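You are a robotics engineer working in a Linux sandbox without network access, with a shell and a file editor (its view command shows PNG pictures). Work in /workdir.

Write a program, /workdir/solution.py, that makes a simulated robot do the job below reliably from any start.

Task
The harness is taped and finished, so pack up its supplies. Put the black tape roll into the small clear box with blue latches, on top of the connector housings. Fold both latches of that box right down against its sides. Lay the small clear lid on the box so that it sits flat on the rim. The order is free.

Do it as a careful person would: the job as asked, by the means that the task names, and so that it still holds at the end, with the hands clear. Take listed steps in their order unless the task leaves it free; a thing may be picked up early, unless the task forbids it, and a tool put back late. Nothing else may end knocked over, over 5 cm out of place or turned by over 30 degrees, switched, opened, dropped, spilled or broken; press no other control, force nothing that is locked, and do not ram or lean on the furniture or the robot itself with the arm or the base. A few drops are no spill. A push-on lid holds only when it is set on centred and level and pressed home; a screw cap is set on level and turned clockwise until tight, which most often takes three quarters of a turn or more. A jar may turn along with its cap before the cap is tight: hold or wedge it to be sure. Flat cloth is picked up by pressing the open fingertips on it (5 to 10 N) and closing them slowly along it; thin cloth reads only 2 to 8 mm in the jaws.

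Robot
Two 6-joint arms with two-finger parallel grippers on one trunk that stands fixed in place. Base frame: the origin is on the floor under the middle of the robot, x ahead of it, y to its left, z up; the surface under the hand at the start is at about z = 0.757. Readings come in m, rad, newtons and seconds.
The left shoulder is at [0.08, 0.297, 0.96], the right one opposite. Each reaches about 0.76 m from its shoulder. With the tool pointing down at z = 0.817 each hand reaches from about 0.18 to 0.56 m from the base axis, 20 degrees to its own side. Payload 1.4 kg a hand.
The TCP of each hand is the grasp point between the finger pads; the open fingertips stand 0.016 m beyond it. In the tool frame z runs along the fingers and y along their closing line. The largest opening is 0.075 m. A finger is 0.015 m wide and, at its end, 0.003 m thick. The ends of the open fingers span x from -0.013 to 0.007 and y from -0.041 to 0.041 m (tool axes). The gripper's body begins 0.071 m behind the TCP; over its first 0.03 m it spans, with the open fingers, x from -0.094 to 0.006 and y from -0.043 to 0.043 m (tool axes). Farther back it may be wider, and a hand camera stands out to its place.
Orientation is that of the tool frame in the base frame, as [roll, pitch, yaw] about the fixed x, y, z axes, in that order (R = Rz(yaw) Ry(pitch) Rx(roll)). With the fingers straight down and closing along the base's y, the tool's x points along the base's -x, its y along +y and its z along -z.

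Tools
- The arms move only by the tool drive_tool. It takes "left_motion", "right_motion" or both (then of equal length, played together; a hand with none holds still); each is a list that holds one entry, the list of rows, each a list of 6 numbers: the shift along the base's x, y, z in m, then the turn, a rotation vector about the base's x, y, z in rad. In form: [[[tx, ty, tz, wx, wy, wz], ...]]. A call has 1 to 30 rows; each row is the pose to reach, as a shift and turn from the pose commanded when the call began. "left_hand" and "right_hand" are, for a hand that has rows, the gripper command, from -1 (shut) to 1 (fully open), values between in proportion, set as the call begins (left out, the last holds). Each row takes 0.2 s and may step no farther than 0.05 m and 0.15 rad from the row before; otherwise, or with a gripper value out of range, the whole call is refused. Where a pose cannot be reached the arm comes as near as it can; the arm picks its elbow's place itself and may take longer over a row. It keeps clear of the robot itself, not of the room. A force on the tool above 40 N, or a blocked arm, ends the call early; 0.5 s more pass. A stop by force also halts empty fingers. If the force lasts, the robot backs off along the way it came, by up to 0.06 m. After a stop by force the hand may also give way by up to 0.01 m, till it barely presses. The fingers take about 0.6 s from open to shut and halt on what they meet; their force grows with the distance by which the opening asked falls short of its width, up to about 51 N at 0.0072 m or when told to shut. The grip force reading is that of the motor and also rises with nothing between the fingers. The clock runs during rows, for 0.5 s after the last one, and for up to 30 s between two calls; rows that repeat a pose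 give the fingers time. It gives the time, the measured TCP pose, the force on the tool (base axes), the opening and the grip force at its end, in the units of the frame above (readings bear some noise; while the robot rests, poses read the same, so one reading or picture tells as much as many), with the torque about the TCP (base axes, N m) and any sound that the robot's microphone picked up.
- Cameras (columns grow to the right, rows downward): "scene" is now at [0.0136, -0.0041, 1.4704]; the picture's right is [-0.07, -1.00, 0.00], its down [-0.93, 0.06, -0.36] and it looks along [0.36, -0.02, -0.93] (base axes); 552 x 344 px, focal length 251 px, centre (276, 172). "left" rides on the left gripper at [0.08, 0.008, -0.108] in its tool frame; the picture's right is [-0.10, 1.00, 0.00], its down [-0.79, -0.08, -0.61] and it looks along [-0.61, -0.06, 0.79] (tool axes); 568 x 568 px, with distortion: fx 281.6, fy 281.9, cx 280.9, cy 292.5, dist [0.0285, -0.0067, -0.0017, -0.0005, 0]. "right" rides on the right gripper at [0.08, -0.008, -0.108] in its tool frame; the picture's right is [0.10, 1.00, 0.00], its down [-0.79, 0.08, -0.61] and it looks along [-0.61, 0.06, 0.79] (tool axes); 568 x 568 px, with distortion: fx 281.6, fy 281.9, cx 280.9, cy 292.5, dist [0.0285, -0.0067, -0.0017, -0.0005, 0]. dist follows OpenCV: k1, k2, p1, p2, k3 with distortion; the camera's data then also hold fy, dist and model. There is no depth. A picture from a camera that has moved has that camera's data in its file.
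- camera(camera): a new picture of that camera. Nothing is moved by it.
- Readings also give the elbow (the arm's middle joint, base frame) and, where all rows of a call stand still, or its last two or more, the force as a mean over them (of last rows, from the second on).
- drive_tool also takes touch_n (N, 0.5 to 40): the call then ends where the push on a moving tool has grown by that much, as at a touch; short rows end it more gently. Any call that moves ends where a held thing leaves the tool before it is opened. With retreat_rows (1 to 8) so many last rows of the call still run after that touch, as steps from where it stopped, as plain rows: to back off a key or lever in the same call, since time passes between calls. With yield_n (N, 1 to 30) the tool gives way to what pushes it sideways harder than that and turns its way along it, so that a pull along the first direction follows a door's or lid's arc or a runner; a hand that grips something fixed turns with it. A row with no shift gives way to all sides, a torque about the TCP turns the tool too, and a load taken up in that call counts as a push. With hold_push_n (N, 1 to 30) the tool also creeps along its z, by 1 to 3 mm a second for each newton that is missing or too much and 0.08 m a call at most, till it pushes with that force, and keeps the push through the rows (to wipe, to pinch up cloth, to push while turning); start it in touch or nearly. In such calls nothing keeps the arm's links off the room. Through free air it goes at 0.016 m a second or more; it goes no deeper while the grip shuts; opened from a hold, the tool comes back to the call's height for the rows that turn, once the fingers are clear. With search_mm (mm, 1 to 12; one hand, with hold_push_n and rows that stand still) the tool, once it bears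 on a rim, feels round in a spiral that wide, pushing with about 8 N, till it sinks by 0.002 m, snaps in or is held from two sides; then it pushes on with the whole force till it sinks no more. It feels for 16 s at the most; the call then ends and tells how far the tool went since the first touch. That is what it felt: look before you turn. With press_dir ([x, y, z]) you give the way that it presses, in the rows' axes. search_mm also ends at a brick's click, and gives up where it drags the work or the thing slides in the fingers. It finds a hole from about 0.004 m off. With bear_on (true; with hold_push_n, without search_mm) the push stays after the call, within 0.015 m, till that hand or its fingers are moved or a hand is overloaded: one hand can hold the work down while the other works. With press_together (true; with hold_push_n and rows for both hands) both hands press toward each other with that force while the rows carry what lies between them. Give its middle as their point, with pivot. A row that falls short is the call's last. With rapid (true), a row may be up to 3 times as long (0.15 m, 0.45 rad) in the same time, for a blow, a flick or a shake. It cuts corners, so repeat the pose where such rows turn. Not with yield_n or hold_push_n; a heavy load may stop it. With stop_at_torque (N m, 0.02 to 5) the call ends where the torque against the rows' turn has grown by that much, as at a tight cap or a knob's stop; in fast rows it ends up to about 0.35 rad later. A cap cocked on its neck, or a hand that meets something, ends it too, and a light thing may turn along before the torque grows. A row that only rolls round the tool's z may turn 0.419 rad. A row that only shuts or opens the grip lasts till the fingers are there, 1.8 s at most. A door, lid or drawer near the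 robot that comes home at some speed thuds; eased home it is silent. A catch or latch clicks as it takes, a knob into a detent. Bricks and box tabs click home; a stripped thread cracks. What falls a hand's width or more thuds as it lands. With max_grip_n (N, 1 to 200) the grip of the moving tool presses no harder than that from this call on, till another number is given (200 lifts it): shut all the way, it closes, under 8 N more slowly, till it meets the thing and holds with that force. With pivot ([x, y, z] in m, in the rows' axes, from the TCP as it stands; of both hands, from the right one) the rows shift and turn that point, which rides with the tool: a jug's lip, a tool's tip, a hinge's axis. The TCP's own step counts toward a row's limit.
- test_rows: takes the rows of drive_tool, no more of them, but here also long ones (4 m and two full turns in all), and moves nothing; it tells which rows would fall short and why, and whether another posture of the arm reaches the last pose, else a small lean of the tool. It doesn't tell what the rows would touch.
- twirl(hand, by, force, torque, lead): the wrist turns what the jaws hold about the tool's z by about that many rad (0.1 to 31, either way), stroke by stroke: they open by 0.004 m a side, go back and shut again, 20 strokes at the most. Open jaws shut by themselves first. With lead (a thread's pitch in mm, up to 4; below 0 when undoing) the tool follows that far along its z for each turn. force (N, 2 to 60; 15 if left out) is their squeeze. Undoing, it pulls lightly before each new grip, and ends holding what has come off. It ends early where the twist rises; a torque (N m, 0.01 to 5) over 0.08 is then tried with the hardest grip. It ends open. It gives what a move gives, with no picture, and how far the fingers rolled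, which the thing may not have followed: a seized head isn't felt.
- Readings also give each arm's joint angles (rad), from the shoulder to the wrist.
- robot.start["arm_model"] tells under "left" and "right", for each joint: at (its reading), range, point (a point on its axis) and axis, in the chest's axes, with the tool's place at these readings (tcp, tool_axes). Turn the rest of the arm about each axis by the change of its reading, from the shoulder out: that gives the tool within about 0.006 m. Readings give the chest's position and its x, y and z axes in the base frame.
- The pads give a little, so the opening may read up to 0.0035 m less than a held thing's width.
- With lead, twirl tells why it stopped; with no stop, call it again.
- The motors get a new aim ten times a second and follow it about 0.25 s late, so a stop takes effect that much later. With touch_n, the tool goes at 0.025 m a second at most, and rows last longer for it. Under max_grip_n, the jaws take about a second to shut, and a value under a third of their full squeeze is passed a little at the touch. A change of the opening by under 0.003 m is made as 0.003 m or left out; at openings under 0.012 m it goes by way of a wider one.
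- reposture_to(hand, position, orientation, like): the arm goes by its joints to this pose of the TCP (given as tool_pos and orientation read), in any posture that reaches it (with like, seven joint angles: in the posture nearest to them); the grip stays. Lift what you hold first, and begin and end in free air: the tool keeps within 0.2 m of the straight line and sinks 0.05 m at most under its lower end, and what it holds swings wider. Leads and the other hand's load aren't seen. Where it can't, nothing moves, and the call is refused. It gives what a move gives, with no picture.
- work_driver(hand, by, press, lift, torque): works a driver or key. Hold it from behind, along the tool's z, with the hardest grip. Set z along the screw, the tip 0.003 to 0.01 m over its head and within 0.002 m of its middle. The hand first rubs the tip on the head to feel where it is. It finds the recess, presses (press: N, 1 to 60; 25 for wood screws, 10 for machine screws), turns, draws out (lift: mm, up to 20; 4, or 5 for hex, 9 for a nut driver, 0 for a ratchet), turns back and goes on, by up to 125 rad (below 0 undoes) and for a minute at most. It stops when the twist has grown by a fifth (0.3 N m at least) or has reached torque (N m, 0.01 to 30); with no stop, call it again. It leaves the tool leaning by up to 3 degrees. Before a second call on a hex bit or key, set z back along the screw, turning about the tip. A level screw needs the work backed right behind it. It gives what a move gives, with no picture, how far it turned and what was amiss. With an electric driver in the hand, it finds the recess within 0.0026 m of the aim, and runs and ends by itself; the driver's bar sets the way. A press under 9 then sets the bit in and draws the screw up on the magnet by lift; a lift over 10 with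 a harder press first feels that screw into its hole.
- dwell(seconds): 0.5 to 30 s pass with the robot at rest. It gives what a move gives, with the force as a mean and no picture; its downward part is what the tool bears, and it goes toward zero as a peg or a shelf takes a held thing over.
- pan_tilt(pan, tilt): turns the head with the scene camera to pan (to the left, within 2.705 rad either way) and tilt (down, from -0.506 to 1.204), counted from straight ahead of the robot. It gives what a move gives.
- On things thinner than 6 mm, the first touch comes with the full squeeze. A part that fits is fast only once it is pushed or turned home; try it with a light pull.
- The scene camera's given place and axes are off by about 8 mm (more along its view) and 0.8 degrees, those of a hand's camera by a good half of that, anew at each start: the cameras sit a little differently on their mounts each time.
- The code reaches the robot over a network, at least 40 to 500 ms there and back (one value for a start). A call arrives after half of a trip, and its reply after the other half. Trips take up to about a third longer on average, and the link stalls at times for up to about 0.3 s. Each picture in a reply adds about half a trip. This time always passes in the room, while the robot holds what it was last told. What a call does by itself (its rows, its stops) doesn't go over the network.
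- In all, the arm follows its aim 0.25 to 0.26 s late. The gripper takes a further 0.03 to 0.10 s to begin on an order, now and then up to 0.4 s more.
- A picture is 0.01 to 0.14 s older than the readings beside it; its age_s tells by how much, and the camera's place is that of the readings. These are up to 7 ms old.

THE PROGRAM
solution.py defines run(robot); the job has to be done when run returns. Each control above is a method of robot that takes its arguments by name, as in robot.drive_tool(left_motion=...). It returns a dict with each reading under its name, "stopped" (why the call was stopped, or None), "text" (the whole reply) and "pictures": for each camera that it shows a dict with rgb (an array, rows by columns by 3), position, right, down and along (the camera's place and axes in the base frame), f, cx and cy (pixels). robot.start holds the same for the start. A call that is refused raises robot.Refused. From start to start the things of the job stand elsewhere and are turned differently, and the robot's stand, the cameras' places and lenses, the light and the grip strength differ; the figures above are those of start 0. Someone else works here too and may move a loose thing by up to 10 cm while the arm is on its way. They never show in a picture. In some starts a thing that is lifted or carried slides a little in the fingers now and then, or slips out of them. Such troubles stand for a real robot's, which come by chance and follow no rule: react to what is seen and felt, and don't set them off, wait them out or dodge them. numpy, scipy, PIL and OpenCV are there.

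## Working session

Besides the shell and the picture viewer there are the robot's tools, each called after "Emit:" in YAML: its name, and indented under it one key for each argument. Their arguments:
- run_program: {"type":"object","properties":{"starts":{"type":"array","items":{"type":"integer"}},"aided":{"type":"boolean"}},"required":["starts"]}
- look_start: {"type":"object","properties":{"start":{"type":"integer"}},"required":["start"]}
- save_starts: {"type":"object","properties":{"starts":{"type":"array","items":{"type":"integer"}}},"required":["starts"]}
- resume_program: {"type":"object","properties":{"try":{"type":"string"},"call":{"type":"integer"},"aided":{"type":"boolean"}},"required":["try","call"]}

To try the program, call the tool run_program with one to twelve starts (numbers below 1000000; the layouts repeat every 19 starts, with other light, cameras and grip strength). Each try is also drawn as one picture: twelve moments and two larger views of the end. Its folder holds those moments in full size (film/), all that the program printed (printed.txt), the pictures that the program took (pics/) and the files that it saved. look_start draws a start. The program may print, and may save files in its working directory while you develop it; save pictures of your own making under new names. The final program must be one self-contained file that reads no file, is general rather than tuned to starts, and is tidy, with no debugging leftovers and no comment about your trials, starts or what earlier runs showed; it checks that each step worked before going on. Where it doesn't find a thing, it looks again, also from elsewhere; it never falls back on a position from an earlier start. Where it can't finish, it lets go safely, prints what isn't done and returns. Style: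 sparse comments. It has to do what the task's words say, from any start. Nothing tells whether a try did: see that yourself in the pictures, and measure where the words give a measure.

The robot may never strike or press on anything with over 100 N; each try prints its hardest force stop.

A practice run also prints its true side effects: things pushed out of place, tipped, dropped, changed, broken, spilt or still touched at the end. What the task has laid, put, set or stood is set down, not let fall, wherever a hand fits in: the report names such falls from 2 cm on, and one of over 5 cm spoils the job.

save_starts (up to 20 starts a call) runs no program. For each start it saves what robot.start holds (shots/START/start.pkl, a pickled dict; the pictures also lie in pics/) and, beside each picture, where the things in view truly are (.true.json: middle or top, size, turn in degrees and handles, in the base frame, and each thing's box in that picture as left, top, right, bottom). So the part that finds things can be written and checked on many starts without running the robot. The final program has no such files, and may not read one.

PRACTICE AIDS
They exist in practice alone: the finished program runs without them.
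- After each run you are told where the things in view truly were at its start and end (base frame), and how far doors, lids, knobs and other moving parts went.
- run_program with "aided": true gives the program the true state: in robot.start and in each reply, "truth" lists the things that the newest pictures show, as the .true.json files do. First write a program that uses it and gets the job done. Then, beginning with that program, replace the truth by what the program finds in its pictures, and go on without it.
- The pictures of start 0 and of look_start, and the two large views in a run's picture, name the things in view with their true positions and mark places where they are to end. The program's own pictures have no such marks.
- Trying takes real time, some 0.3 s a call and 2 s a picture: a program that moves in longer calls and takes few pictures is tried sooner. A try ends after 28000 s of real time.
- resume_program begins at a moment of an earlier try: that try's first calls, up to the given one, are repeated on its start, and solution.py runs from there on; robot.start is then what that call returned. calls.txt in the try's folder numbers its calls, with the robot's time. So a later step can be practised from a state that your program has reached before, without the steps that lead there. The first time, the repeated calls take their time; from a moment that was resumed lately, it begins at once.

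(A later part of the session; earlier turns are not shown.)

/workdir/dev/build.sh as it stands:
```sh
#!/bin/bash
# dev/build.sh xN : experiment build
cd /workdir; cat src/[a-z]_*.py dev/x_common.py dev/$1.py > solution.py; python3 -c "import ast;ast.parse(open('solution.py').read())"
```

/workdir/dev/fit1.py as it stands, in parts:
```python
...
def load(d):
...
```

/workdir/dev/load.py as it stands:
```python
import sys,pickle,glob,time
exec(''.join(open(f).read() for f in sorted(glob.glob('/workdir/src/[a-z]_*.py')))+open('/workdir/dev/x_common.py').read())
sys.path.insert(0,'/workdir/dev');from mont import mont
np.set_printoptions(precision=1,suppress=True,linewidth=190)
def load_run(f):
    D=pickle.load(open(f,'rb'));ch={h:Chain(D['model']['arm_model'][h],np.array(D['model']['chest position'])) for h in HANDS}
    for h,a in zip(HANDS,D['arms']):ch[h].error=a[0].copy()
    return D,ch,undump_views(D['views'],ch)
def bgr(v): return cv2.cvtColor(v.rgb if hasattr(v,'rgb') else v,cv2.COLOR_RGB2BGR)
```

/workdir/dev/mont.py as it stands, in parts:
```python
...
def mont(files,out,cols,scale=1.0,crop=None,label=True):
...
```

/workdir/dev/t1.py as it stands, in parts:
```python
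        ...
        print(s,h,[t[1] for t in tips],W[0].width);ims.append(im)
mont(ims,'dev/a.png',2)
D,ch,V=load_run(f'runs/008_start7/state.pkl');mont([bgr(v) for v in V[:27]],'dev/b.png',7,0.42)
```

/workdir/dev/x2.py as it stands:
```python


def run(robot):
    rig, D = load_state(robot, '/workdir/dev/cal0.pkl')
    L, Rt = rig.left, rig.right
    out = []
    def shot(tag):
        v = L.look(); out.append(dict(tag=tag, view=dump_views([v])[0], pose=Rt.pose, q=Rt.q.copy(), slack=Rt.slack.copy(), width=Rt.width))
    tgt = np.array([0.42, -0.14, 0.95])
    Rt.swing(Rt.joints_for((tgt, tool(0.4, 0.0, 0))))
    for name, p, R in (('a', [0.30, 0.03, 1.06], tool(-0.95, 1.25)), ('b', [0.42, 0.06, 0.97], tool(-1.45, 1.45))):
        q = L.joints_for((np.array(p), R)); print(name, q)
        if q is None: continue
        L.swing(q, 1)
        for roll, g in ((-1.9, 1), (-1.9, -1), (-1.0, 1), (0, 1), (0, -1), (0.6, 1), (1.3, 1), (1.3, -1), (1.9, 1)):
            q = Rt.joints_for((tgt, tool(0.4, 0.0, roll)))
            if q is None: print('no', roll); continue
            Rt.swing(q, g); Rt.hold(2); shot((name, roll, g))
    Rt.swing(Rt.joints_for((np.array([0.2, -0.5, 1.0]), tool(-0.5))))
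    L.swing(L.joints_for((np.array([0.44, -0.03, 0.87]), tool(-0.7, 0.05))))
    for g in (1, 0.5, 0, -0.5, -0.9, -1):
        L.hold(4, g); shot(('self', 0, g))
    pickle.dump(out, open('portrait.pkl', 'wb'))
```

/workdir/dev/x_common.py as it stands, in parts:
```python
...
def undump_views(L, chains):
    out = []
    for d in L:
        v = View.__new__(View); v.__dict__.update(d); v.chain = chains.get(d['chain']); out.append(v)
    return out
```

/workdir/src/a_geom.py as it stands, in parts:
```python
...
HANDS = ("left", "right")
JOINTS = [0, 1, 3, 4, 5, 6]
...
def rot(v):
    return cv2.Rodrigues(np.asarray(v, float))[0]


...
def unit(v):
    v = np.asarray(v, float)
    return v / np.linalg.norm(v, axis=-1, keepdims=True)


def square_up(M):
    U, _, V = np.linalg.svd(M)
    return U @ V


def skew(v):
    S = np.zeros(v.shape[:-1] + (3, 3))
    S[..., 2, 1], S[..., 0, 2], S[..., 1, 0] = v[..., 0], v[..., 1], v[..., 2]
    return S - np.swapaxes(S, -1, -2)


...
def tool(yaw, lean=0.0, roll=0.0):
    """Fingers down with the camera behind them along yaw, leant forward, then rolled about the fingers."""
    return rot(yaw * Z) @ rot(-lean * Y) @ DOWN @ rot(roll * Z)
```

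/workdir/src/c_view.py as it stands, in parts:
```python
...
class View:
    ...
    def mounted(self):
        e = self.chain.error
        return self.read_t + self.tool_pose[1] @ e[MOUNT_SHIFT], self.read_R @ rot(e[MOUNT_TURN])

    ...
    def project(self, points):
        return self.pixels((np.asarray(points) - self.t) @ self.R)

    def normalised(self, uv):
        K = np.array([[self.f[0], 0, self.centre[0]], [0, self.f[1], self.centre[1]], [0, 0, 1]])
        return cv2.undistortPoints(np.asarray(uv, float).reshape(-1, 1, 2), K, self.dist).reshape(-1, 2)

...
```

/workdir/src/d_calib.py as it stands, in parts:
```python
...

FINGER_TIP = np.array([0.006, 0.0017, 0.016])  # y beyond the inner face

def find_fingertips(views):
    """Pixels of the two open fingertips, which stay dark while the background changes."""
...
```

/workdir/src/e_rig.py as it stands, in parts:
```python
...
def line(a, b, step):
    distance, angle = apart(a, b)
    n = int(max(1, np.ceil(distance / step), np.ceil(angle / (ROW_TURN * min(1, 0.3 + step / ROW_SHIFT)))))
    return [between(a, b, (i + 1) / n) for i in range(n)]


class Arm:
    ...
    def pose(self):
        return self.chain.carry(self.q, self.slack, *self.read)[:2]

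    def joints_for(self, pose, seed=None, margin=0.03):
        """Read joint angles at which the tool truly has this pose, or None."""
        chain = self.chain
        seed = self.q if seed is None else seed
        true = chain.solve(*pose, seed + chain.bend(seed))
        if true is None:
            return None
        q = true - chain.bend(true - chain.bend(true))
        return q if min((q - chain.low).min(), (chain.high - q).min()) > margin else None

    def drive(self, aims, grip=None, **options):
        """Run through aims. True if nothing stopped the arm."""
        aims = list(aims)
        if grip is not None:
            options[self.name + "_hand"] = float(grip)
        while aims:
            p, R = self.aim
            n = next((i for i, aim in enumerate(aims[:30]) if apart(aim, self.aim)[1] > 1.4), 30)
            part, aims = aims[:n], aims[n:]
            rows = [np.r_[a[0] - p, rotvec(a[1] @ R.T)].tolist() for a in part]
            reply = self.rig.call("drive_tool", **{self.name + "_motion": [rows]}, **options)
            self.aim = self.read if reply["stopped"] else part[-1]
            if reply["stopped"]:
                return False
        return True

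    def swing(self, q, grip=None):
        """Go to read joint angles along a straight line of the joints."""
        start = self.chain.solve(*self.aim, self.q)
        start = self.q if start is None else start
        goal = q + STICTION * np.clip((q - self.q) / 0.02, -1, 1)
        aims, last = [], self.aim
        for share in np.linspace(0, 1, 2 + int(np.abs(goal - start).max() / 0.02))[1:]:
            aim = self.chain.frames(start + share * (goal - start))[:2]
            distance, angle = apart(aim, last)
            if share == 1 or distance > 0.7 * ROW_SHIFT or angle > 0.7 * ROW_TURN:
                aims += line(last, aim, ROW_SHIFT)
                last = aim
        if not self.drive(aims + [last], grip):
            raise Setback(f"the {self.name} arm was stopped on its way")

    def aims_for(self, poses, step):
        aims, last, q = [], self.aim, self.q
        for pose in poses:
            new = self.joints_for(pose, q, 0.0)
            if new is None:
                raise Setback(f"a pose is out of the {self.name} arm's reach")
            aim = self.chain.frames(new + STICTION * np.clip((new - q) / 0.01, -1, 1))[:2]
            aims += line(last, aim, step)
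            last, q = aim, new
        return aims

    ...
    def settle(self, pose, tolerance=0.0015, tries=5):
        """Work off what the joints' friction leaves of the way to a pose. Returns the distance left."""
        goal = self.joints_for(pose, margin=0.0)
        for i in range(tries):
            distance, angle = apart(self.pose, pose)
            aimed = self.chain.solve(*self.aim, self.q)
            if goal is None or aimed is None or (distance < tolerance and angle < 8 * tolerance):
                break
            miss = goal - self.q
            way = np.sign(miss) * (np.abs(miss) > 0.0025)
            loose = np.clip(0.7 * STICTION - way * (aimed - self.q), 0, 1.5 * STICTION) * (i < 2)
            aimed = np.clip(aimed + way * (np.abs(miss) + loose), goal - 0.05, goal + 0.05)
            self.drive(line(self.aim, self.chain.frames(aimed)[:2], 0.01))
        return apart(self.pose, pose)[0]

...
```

```bash
cd /workdir && cat > src/b_kin.py <<'EOF'


# ---------------------------------------------------------------- arm kinematics

# Errors of an arm: joint offsets, sag under gravity, gear play, and the camera's turn and shift on its mount.
OFFSET, SAG, PLAY, MOUNT_TURN, MOUNT_SHIFT = slice(0, 6), slice(6, 12), slice(12, 18), slice(18, 21), slice(21, 24)
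ERROR_MEAN = np.r_[np.zeros(6), [0, 0.0008, 0, 0.006, 0.005, 0.01], [-0.0022] + [-0.0003] * 5, np.zeros(6)]
ERROR_SPREAD = np.r_[[0.02] * 3, [0.045] * 3, [1e-6, 0.001, 0.002, 0.006, 0.006, 0.01], [0.001] * 6, [0.007] * 6]
LINK_MASS = np.array([0.0, 1.0, 1.0, 0.4, 0.4, 0.7])
HOME = np.array([0, 0, np.pi / 2, 0, np.pi / 2, 0])  # upper arm upright, the rest straight ahead


class Chain:
    """Kinematics of one arm, as read and as it truly stands. Joint angles and poses may come in stacks."""

    def __init__(self, model, chest):
        self.at = np.array(model["at"])[JOINTS]
        self.points = np.array(model["point"])[JOINTS] + chest
        self.axes = unit(np.array(model["axis"])[JOINTS])
        self.low, self.high = np.array(model["range"])[JOINTS].T
        self.tcp = np.array(model["tcp"]) + chest
        self.tool_axes = square_up(np.array(model["tool_axes"]).T)
        self.home = self.frames(HOME)
        self.error = ERROR_MEAN.copy()

    def frames(self, q):
        """TCP, tool axes, and a point and the direction of every joint axis."""
        R, t = np.tile(np.eye(3), q.shape[:-1] + (1, 1)), 0.0
        points, axes = [], []
        for i, K in enumerate(skew(self.axes)):
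            points.append(R @ self.points[i] + t)
            axes.append(R @ self.axes[i])
            angle = (q[..., i] - self.at[i])[..., None, None]
            R = R @ (np.eye(3) + np.sin(angle) * K + (1 - np.cos(angle)) * K @ K)
            t = points[-1] - R @ self.points[i]
        return R @ self.tcp + t, R @ self.tool_axes, np.stack(points, -2), np.stack(axes, -2)

    def solve(self, p, R):
        """Joint angles for a pose, with the elbow up; NaN where the arm is too short."""
        tcp, tool_axes, points, axes = self.home
        R = R @ tool_axes.T
        wrist = p + R @ (np.r_[points[4, 0], points[5, 1:]] - tcp) - points[0]
        pan = np.arctan2(wrist[..., 1], wrist[..., 0])
        c, s = np.cos(pan)[..., None], np.sin(pan)[..., None]
        ahead, left = c * R[..., 0, :] + s * R[..., 1, :], c * R[..., 1, :] - s * R[..., 0, :]
        pitch = np.arctan2(-R[..., 2, 0], ahead[..., 0])
        shoulder, upper, fore, palm = np.diff(points[:5], axis=0)
        far = np.hypot(wrist[..., 0], wrist[..., 1]) - shoulder[0] - palm[0] * np.cos(pitch)
        up = wrist[..., 2] - shoulder[2] + palm[0] * np.sin(pitch)
        a, b = upper[2], np.hypot(fore[0], fore[2])
        cosine = (far ** 2 + up ** 2 - a * a - b * b) / (2 * a * b)
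        elbow = np.arccos(np.where(np.abs(cosine) < 1, cosine, np.nan))
        q2 = np.arctan2(far, up) - np.arctan2(b * np.sin(elbow), a + b * np.cos(elbow))
        q3 = elbow - np.arctan2(fore[0], fore[2])
        turns = [pan * axes[0, 2], q2, q3, pitch - q2 - q3, np.arcsin(np.clip(left[..., 0], -1, 1)) * axes[4, 2],
                 np.arctan2(-left[..., 2], left[..., 1]) * axes[5, 0]]
        return HOME + np.stack(turns, -1)

    def gravity(self, q):
        p, _, points, axes = self.frames(q)
        middles = (points + np.concatenate([points[..., 1:, :], p[..., None, :]], -2)) / 2
        borne = np.triu(np.ones((6, 6))) * LINK_MASS
        moment = borne @ middles - borne.sum(1)[:, None] * points
        return -9.8 * (axes[..., 0] * moment[..., 1] - axes[..., 1] * moment[..., 0])

    def bend(self, q, slack=0.0):
        """True joint angles less the read ones."""
        e = self.error
        return e[OFFSET] + e[SAG] * self.gravity(q) + e[PLAY] * slack

    def reading(self, p, R):
        """Read joint angles at which the tool truly has a pose."""
        true = self.solve(p, R)
        return true - self.bend(true - self.error[OFFSET])

    def room(self, q):
        """How far the joints are from the ends of their ranges; negative beyond them."""
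        return np.nan_to_num(np.minimum(q - self.low - 0.25 * np.eye(6)[2], self.high - q), nan=-1).min(-1)

    def carry(self, q, slack, p, R):
        """Where a frame on the tool truly is, given where it is read; also the joint axes."""
        _, _, points, axes = self.frames(q)
        for point, axis, angle in zip(points[::-1], axes[::-1], self.bend(q, slack)[::-1]):
            Q = rot(axis * angle)
            p, R = Q @ (p - point) + point, Q @ R
        return p, R, points, axes
EOF
python3 - <<'EOF'
s=open('/workdir/src/e_rig.py').read()
a=s.index("    def joints_for(");b=s.index("    def drive(")
s=s[:a]+'''    def joints_for(self, pose, margin=0.03):
        q = self.chain.reading(*pose)
        return q if self.chain.room(q) > margin else None

    def aimed_joints(self):
        q = self.chain.solve(*self.aim)
        return self.q if np.isnan(q).any() else q

'''+s[b:]
s=s.replace('''        start = self.chain.solve(*self.aim, self.q)
        start = self.q if start is None else start
''','''        start = self.aimed_joints()
''')
s=s.replace("self.joints_for(pose, q, 0.0)","self.joints_for(pose, -0.02)")
s=s.replace('''            aimed = self.chain.solve(*self.aim, self.q)
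            if goal is None or aimed is None or (distance < tolerance and angle < 8 * tolerance):
                break
            miss = goal - self.q
''','''            if goal is None or (distance < tolerance and angle < 8 * tolerance):
                break
            aimed, miss = self.aimed_joints(), goal - self.q
''').replace("self.joints_for(pose, margin=0.0)","self.joints_for(pose, -0.02)")
open('/workdir/src/e_rig.py','w').write(s)
EOF
cat > dev/t3.py <<'EOF'
exec(open('dev/load.py').read())
np.set_printoptions(precision=4)
D,ch,V=load_run('dev/cal0.pkl')
for h in HANDS:
    c=ch[h];rng=np.random.default_rng(0);q=rng.uniform([-1,-.3,.4,-1.4,.3,-2],[1,1.2,2,1.4,2.8,2],(2000,6))
    p,R,_,_=c.frames(q);t=time.time();q2=c.solve(p,R);print(time.time()-t,np.nanpercentile(np.abs(q2-q).max(1),[50,90,99]),np.isnan(q2).any(1).sum())
    v=[v for v in V if v.chain is c][3];pose=c.carry(v.q,0*v.slack,*v.tool_pose)[:2];print(c.reading(*pose)-v.q, c.gravity(v.q))
print(ch['left'].reading(np.array([0.40,0.0,0.87]),tool(-0.7,0.05)))
EOF
python3 dev/t3.py; sed -i 's/np.array(\[0.44, -0.03, 0.87\])/np.array([0.40, 0.0, 0.87])/' dev/x2.py && dev/build.sh x2
```

```text
0.0007603168487548828 [0.0003 0.001  0.0038] 0
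[-0.0009 -0.0002  0.0027 -0.0015 -0.0005  0.0002] [ 0.      8.9256  4.9295  0.0676 -0.1634 -0.007 ]
0.0006775856018066406 [0.0005 0.001  0.0047] 0
[-0.0003  0.0002 -0.0003  0.0004 -0.0006  0.    ] [-0.      8.6672  4.8248 -0.1041 -0.0619 -0.0025]
[ 0.7032  0.9336  0.8899  1.2703  1.5562 -0.0105]
```

Emit:
resume_program:
  try: "008_start0"
  call: 65

```text
start 0: the program ran to its end; ended at 242 s after 76 calls; force stops 0; side effects: none; picture: runs/011_start0/film.png
truly, at the start (base frame, m): left latch of the small parts box middle [0.498, 0.196, 0.821], turned to 180.0 degrees (shut 0.0, open 180.0); right latch of the small parts box middle [0.424, 0.094, 0.821], turned to 180.0 degrees (shut 0.0, open 180.0); insulating tape middle [0.48, -0.212, 0.766], turned 19.0 degrees; small parts box middle [0.461, 0.145, 0.785], turned -126.0 degrees; small box lid middle [0.388, -0.03, 0.767], turned 120.0 degrees; small box rim top [0.461, 0.145, 0.812], turned -126.0 degrees; connector housing middle [0.423, 0.172, 0.766], turned 141.0 degrees; connector housing middle [0.406, 0.147, 0.766], turned 162.0 degrees; connector housing middle [0.441, 0.197, 0.766], turned -125.0 degrees; connector housing middle [0.448, 0.154, 0.766], turned -107.0 degrees; connector housing middle [0.43, 0.13, 0.766], turned -27.0 degrees; connector housing middle [0.466, 0.179, 0.766], turned 123.0 degrees; connector housing middle [0.473, 0.136, 0.766], turned -126.0 degrees; connector housing middle [0.455, 0.112, 0.766], turned -17.0 degrees; connector housing middle [0.491, 0.161, 0.766], turned 32.0 degrees; small black harness plug middle [0.504, 0.304, 0.76], turned 137.0 degrees
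truly, at the end (base frame, m): right latch of the small parts box middle [0.424, 0.094, 0.821], turned to 180.0 degrees (shut 0.0, open 180.0); insulating tape middle [0.48, -0.212, 0.766], turned 19.0 degrees; small parts box middle [0.461, 0.145, 0.785], turned -126.0 degrees; small box lid middle [0.388, -0.03, 0.767], turned 120.0 degrees; small box rim top [0.461, 0.145, 0.812], turned -126.0 degrees; connector housing middle [0.48, 0.094, 0.766], turned -149.0 degrees; connector housing middle [0.455, 0.112, 0.766], turned -17.0 degrees; connector housing middle [0.43, 0.13, 0.766], turned -27.0 degrees; connector housing middle [0.406, 0.147, 0.766], turned 162.0 degrees; connector housing middle [0.498, 0.118, 0.766], turned -57.0 degrees; connector housing middle [0.473, 0.136, 0.766], turned -126.0 degrees; connector housing middle [0.448, 0.154, 0.766], turned -107.0 degrees; connector housing middle [0.423, 0.172, 0.766], turned 141.0 degrees; connector housing middle [0.515, 0.143, 0.766], turned -12.0 degrees; connector housing middle [0.491, 0.161, 0.766], turned 32.0 degrees; connector housing middle [0.466, 0.179, 0.766], turned 123.0 degrees
truly, parts that move: left latch of the small parts box turns from 0 (shut) to 180 (open) degrees: 180 at the start, 180 to 180 on the way, 180 at the end; right latch of the small parts box turns from 0 (shut) to 180 (open) degrees: 180 at the start, 180 to 180 on the way, 180 at the end; tester power switch turns from -22 (shut) to 22 (open) degrees: -22 at the start, -22 to -22 on the way, -22 at the end; test button slides from 0 (shut) to 4 (open) mm: -0 at the start, -0 to -0 on the way, -0 at the end
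a [ 0.7565 -0.4866  2.3632  0.0156  1.3886 -0.0877]
b [ 0.2163  0.2407  2.2485 -0.5863  0.3564 -0.3458]
```

```bash
cd /workdir && cat > dev/t4.py <<'EOF'
exec(open('dev/load.py').read())
D,ch,V=load_run('dev/cal0.pkl')
P=pickle.load(open('runs/011_start0/portrait.pkl','rb'))
ims=[]
for r in P:
    v=undump_views([r['view']],ch)[0]
    im=bgr(v).copy();im=(255*(im/255.)**0.55).astype(np.uint8)
    if r['tag'][0]!='self':
        p,R=r['pose']
        for s in(-1,1):cv2.circle(im,tuple(v.project(p+R@[0.006,s*(r['width']/2+0.0017),0.016]).round().astype(int)),1,(0,0,255),-1)
    cv2.putText(im,str(r['tag']),(5,15),0,0.5,(0,255,255));ims.append(im[:400,60:510])
mont(ims[:18],'dev/a.png',5,0.85)
EOF
python3 dev/t4.py
```

```text
(no output)
```

View /workdir/dev/a.png

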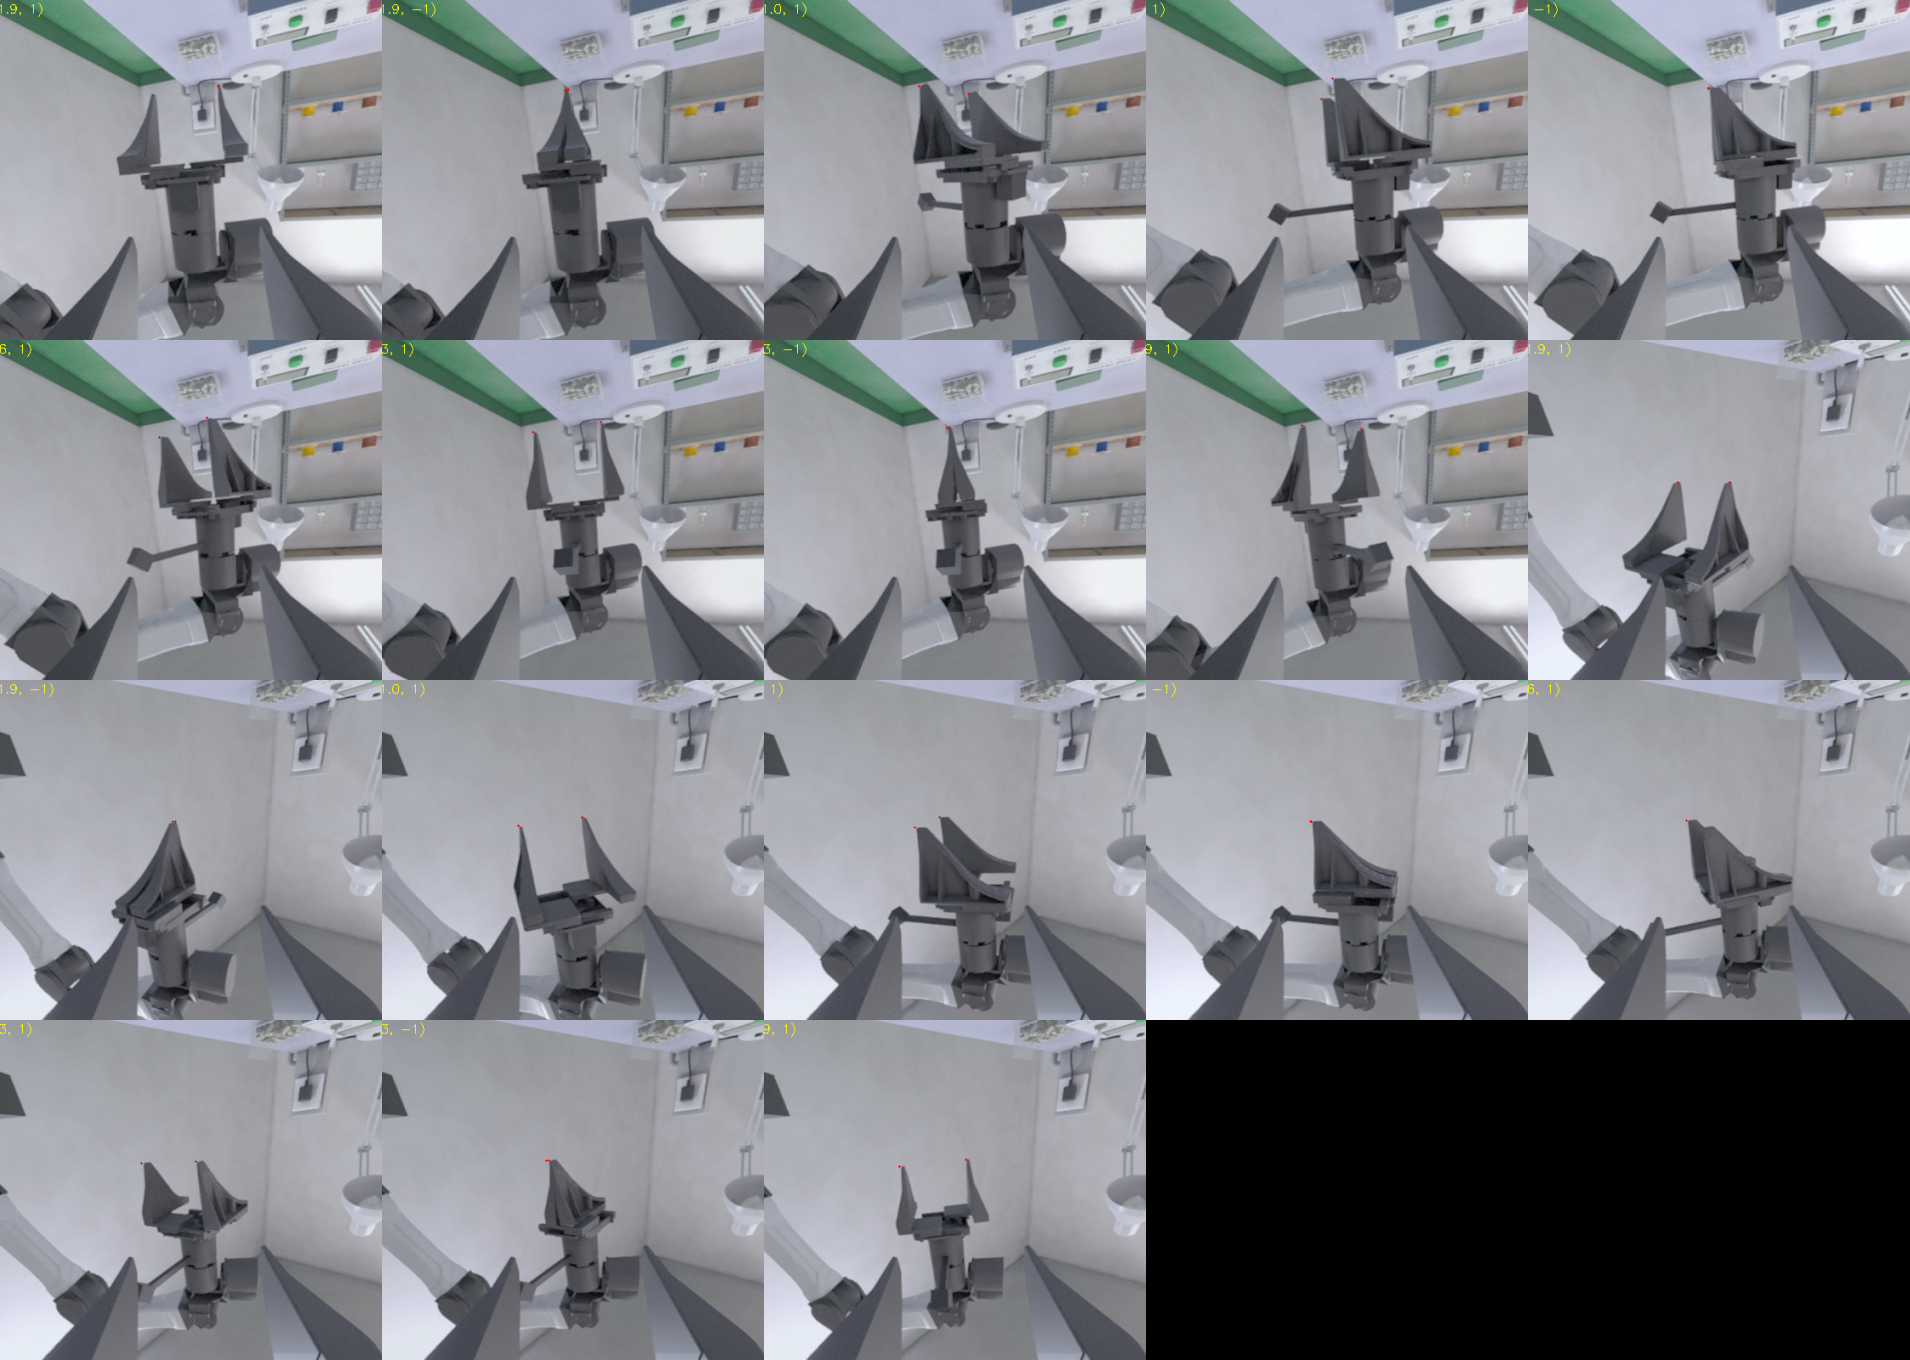

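```bash
cd /workdir && cat > dev/t5.py <<'EOF'
exec(open('dev/load.py').read())
D,ch,V=load_run('dev/cal0.pkl')
P=pickle.load(open('runs/011_start0/portrait.pkl','rb'))
def rect(tag,ax,off,lo,hi,zlo=-0.27,k=3.2):
    r=[r for r in P if r['tag']==tag][0];v=undump_views([r['view']],ch)[0];p,R=r['pose']
    a=np.arange(lo,hi,0.001/k);z=np.arange(zlo,0.03,0.001/k);A,Zz=np.meshgrid(a,z)
    L=np.zeros(A.shape+(3,));L[...,ax]=A;L[...,1-ax]=off;L[...,2]=Zz
    uv=v.project(p+L@R.T).astype(np.float32);im=cv2.remap(bgr(v),uv[...,0],uv[...,1],cv2.INTER_CUBIC);im=(255*(im/255.)**0.5).astype(np.uint8)
    ov=im.copy()
    for g in np.arange(-0.28,0.2,0.02):
        x=int(round((g-lo)*1000*k));y=int(round((g-zlo)*1000*k));c=(0,0,255) if abs(g)<1e-6 else (0,200,0)
        cv2.line(ov,(x,0),(x,2000),c);cv2.line(ov,(0,y),(2000,y),c);cv2.putText(im,'%d'%round(g*1000),(x+1,10),0,0.33,(255,0,0));cv2.putText(im,'%d'%round(g*1000),(1,y-1),0,0.33,(255,0,0))
    print(tag,(v.t-p)@R*1000)
    return cv2.addWeighted(im,0.7,ov,0.3,0)
mont([np.hstack([rect(('b',0,-1),0,0,-0.14,0.11),rect(('a',1.3,1),1,0.0,-0.085,0.085),rect(('a',1.3,-1),1,0,-0.065,0.065)])],'dev/a.png',1)
ims=[]
for r in P[18:]:
    v=undump_views([r['view']],ch)[0];ims.append(bgr(v)[230:,:]);print(r['tag'],v.width)
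mont(ims,'dev/b.png',3,1)
EOF
python3 dev/t5.py
```

```text
('b', 0, -1) [-112.2  288.9   51.7]
('a', 1.3, 1) [328.8  23.1 -61.7]
('a', 1.3, -1) [329.8  21.2 -61.2]
('self', 0, 1) 0.075
('self', 0, 0.5) 0.0561
('self', 0, 0) 0.0381
('self', 0, -0.5) 0.0189
('self', 0, -0.9) 0.004
('self', 0, -1) 0.0
```

View /workdir/dev/a.png

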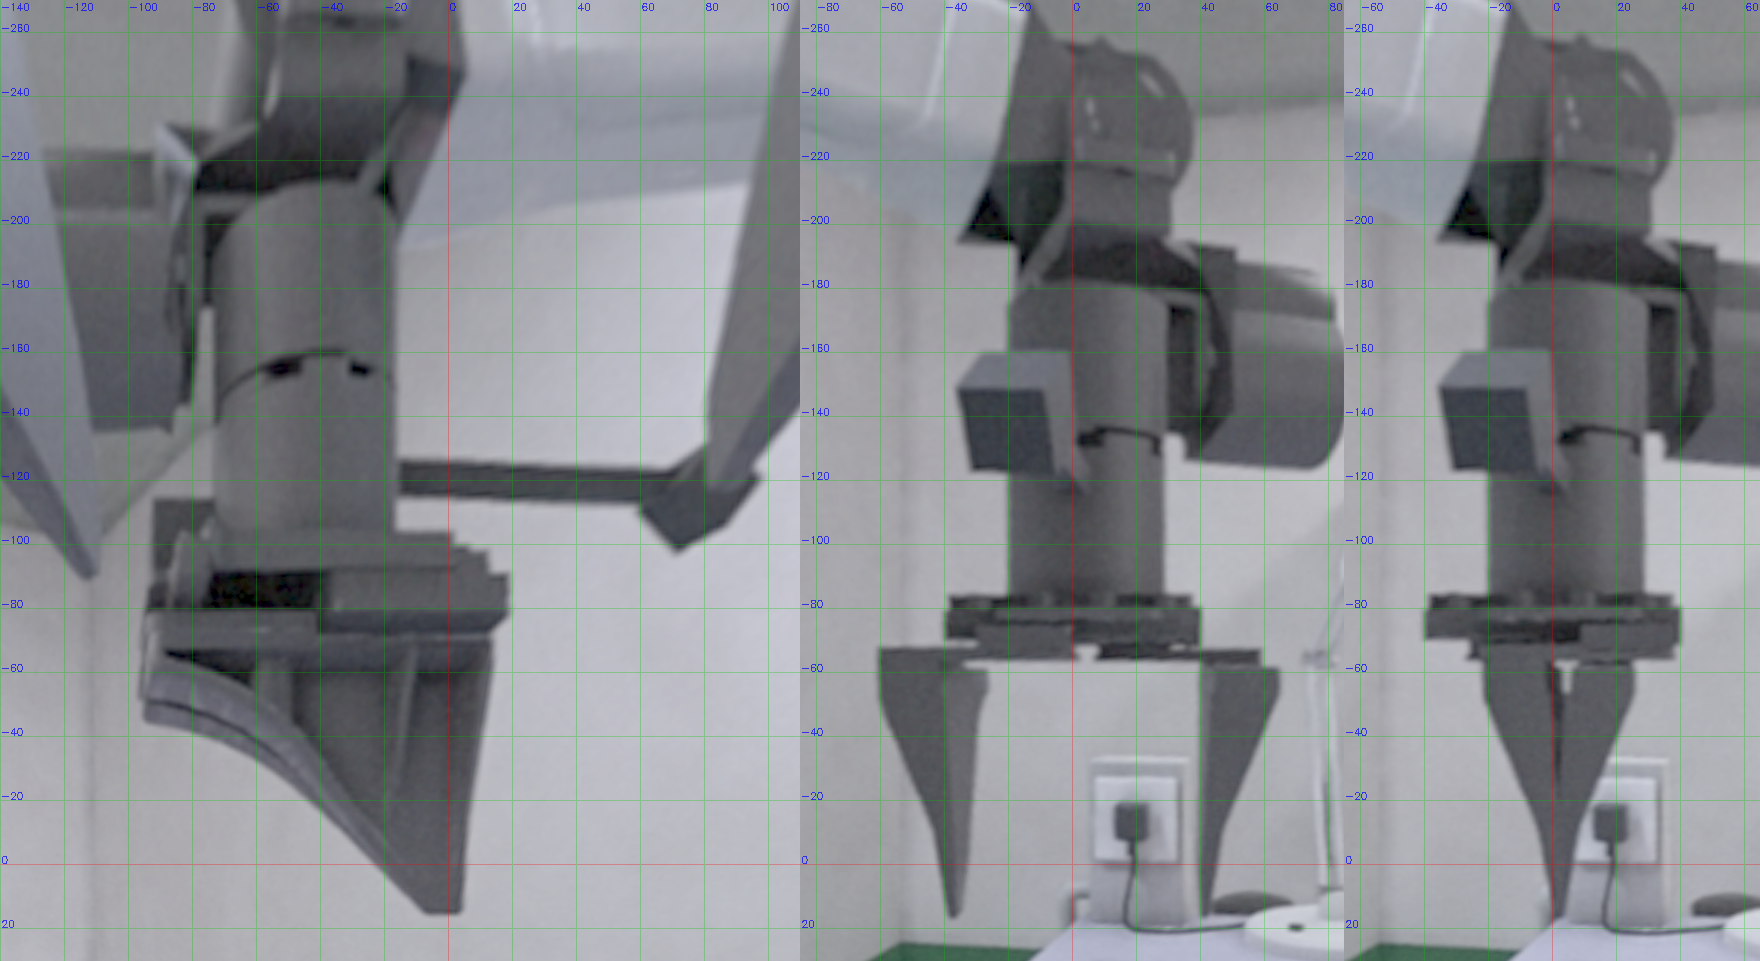

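```bash
cd /workdir && cat > dev/t6.py <<'EOF'
exec(open('dev/load.py').read())
D,ch,V=load_run('dev/cal0.pkl')
P=pickle.load(open('runs/011_start0/portrait.pkl','rb'))
W=[];S=[]
for r in P[18:22]:
    v=undump_views([r['view']],ch)[0];t=find_fingertips([v]);print(v.width,[x[1] for x in t])
    if len(t)==2:
        n=v.normalised([x[1] for x in t]);W.append(v.width);S.append(np.linalg.norm(n[0]-n[1]))
k=np.polyfit(W,S,1);print('depth',1/k[0],'y const mm',k[1]/k[0]/2*1000)
v=undump_views([P[18]['view']],ch)[0];p,R=v.tool_pose;t,A=v.mounted();print(((p+R@[0.006,0,0.016]-t)@A)*1000)
EOF
python3 dev/t6.py
```

```text
0.075 [array([213., 278.]), array([369.8, 264.5])]
0.0561 [array([231.5, 276.2]), array([350.1, 266. ])]
0.0381 [array([249., 275.]), array([331.4, 268. ])]
0.0189 [array([267.8, 273.2]), array([312.3, 269.5])]
depth 0.14053284687284007 y const mm 1.6403057431110935
[  5.  -10.  140.5]
```

View /workdir/dev/b.png

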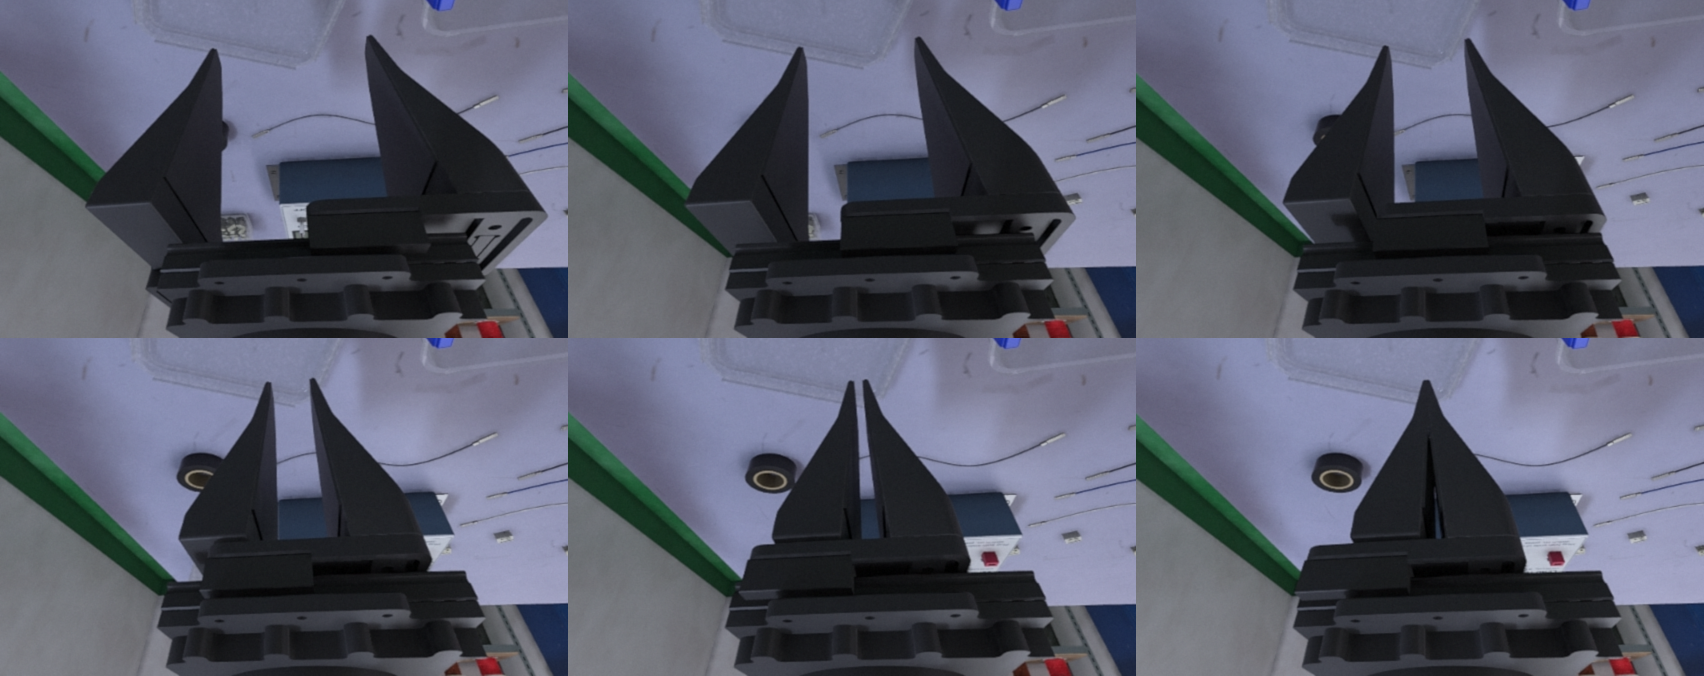

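```bash
cd /workdir && sed -i 's/FINGER_TIP = np.array(\[0.006, 0.0017, 0.016\])/FINGER_TIP = np.array([0.005, 0.00165, 0.016])/' src/d_calib.py && cat > dev/t7.py <<'EOF'
exec(open('dev/load.py').read())
ims=[]
for s in (7,1,0):
    D,ch,V=load_run(f'dev/cal{s}.pkl')
    for v in V[:-1]:
        for n in('left','right'):
            c=np.array(D['truth'][n+' latch of the small parts box']['centre']);d=np.linalg.norm(c-v.t);u=v.project(c)
            if d<0.215 and 50<u[0]<520 and 40<u[1]<230:
                im=cv2.getRectSubPix(bgr(v),(150,110),tuple(map(float,u)));ims.append((d,im))
ims.sort(key=lambda x:x[0]);print(len(ims))
mont([i for d,i in ims[:16]],'dev/a.png',4,3)
EOF
python3 dev/t7.py
```

```text
3
```

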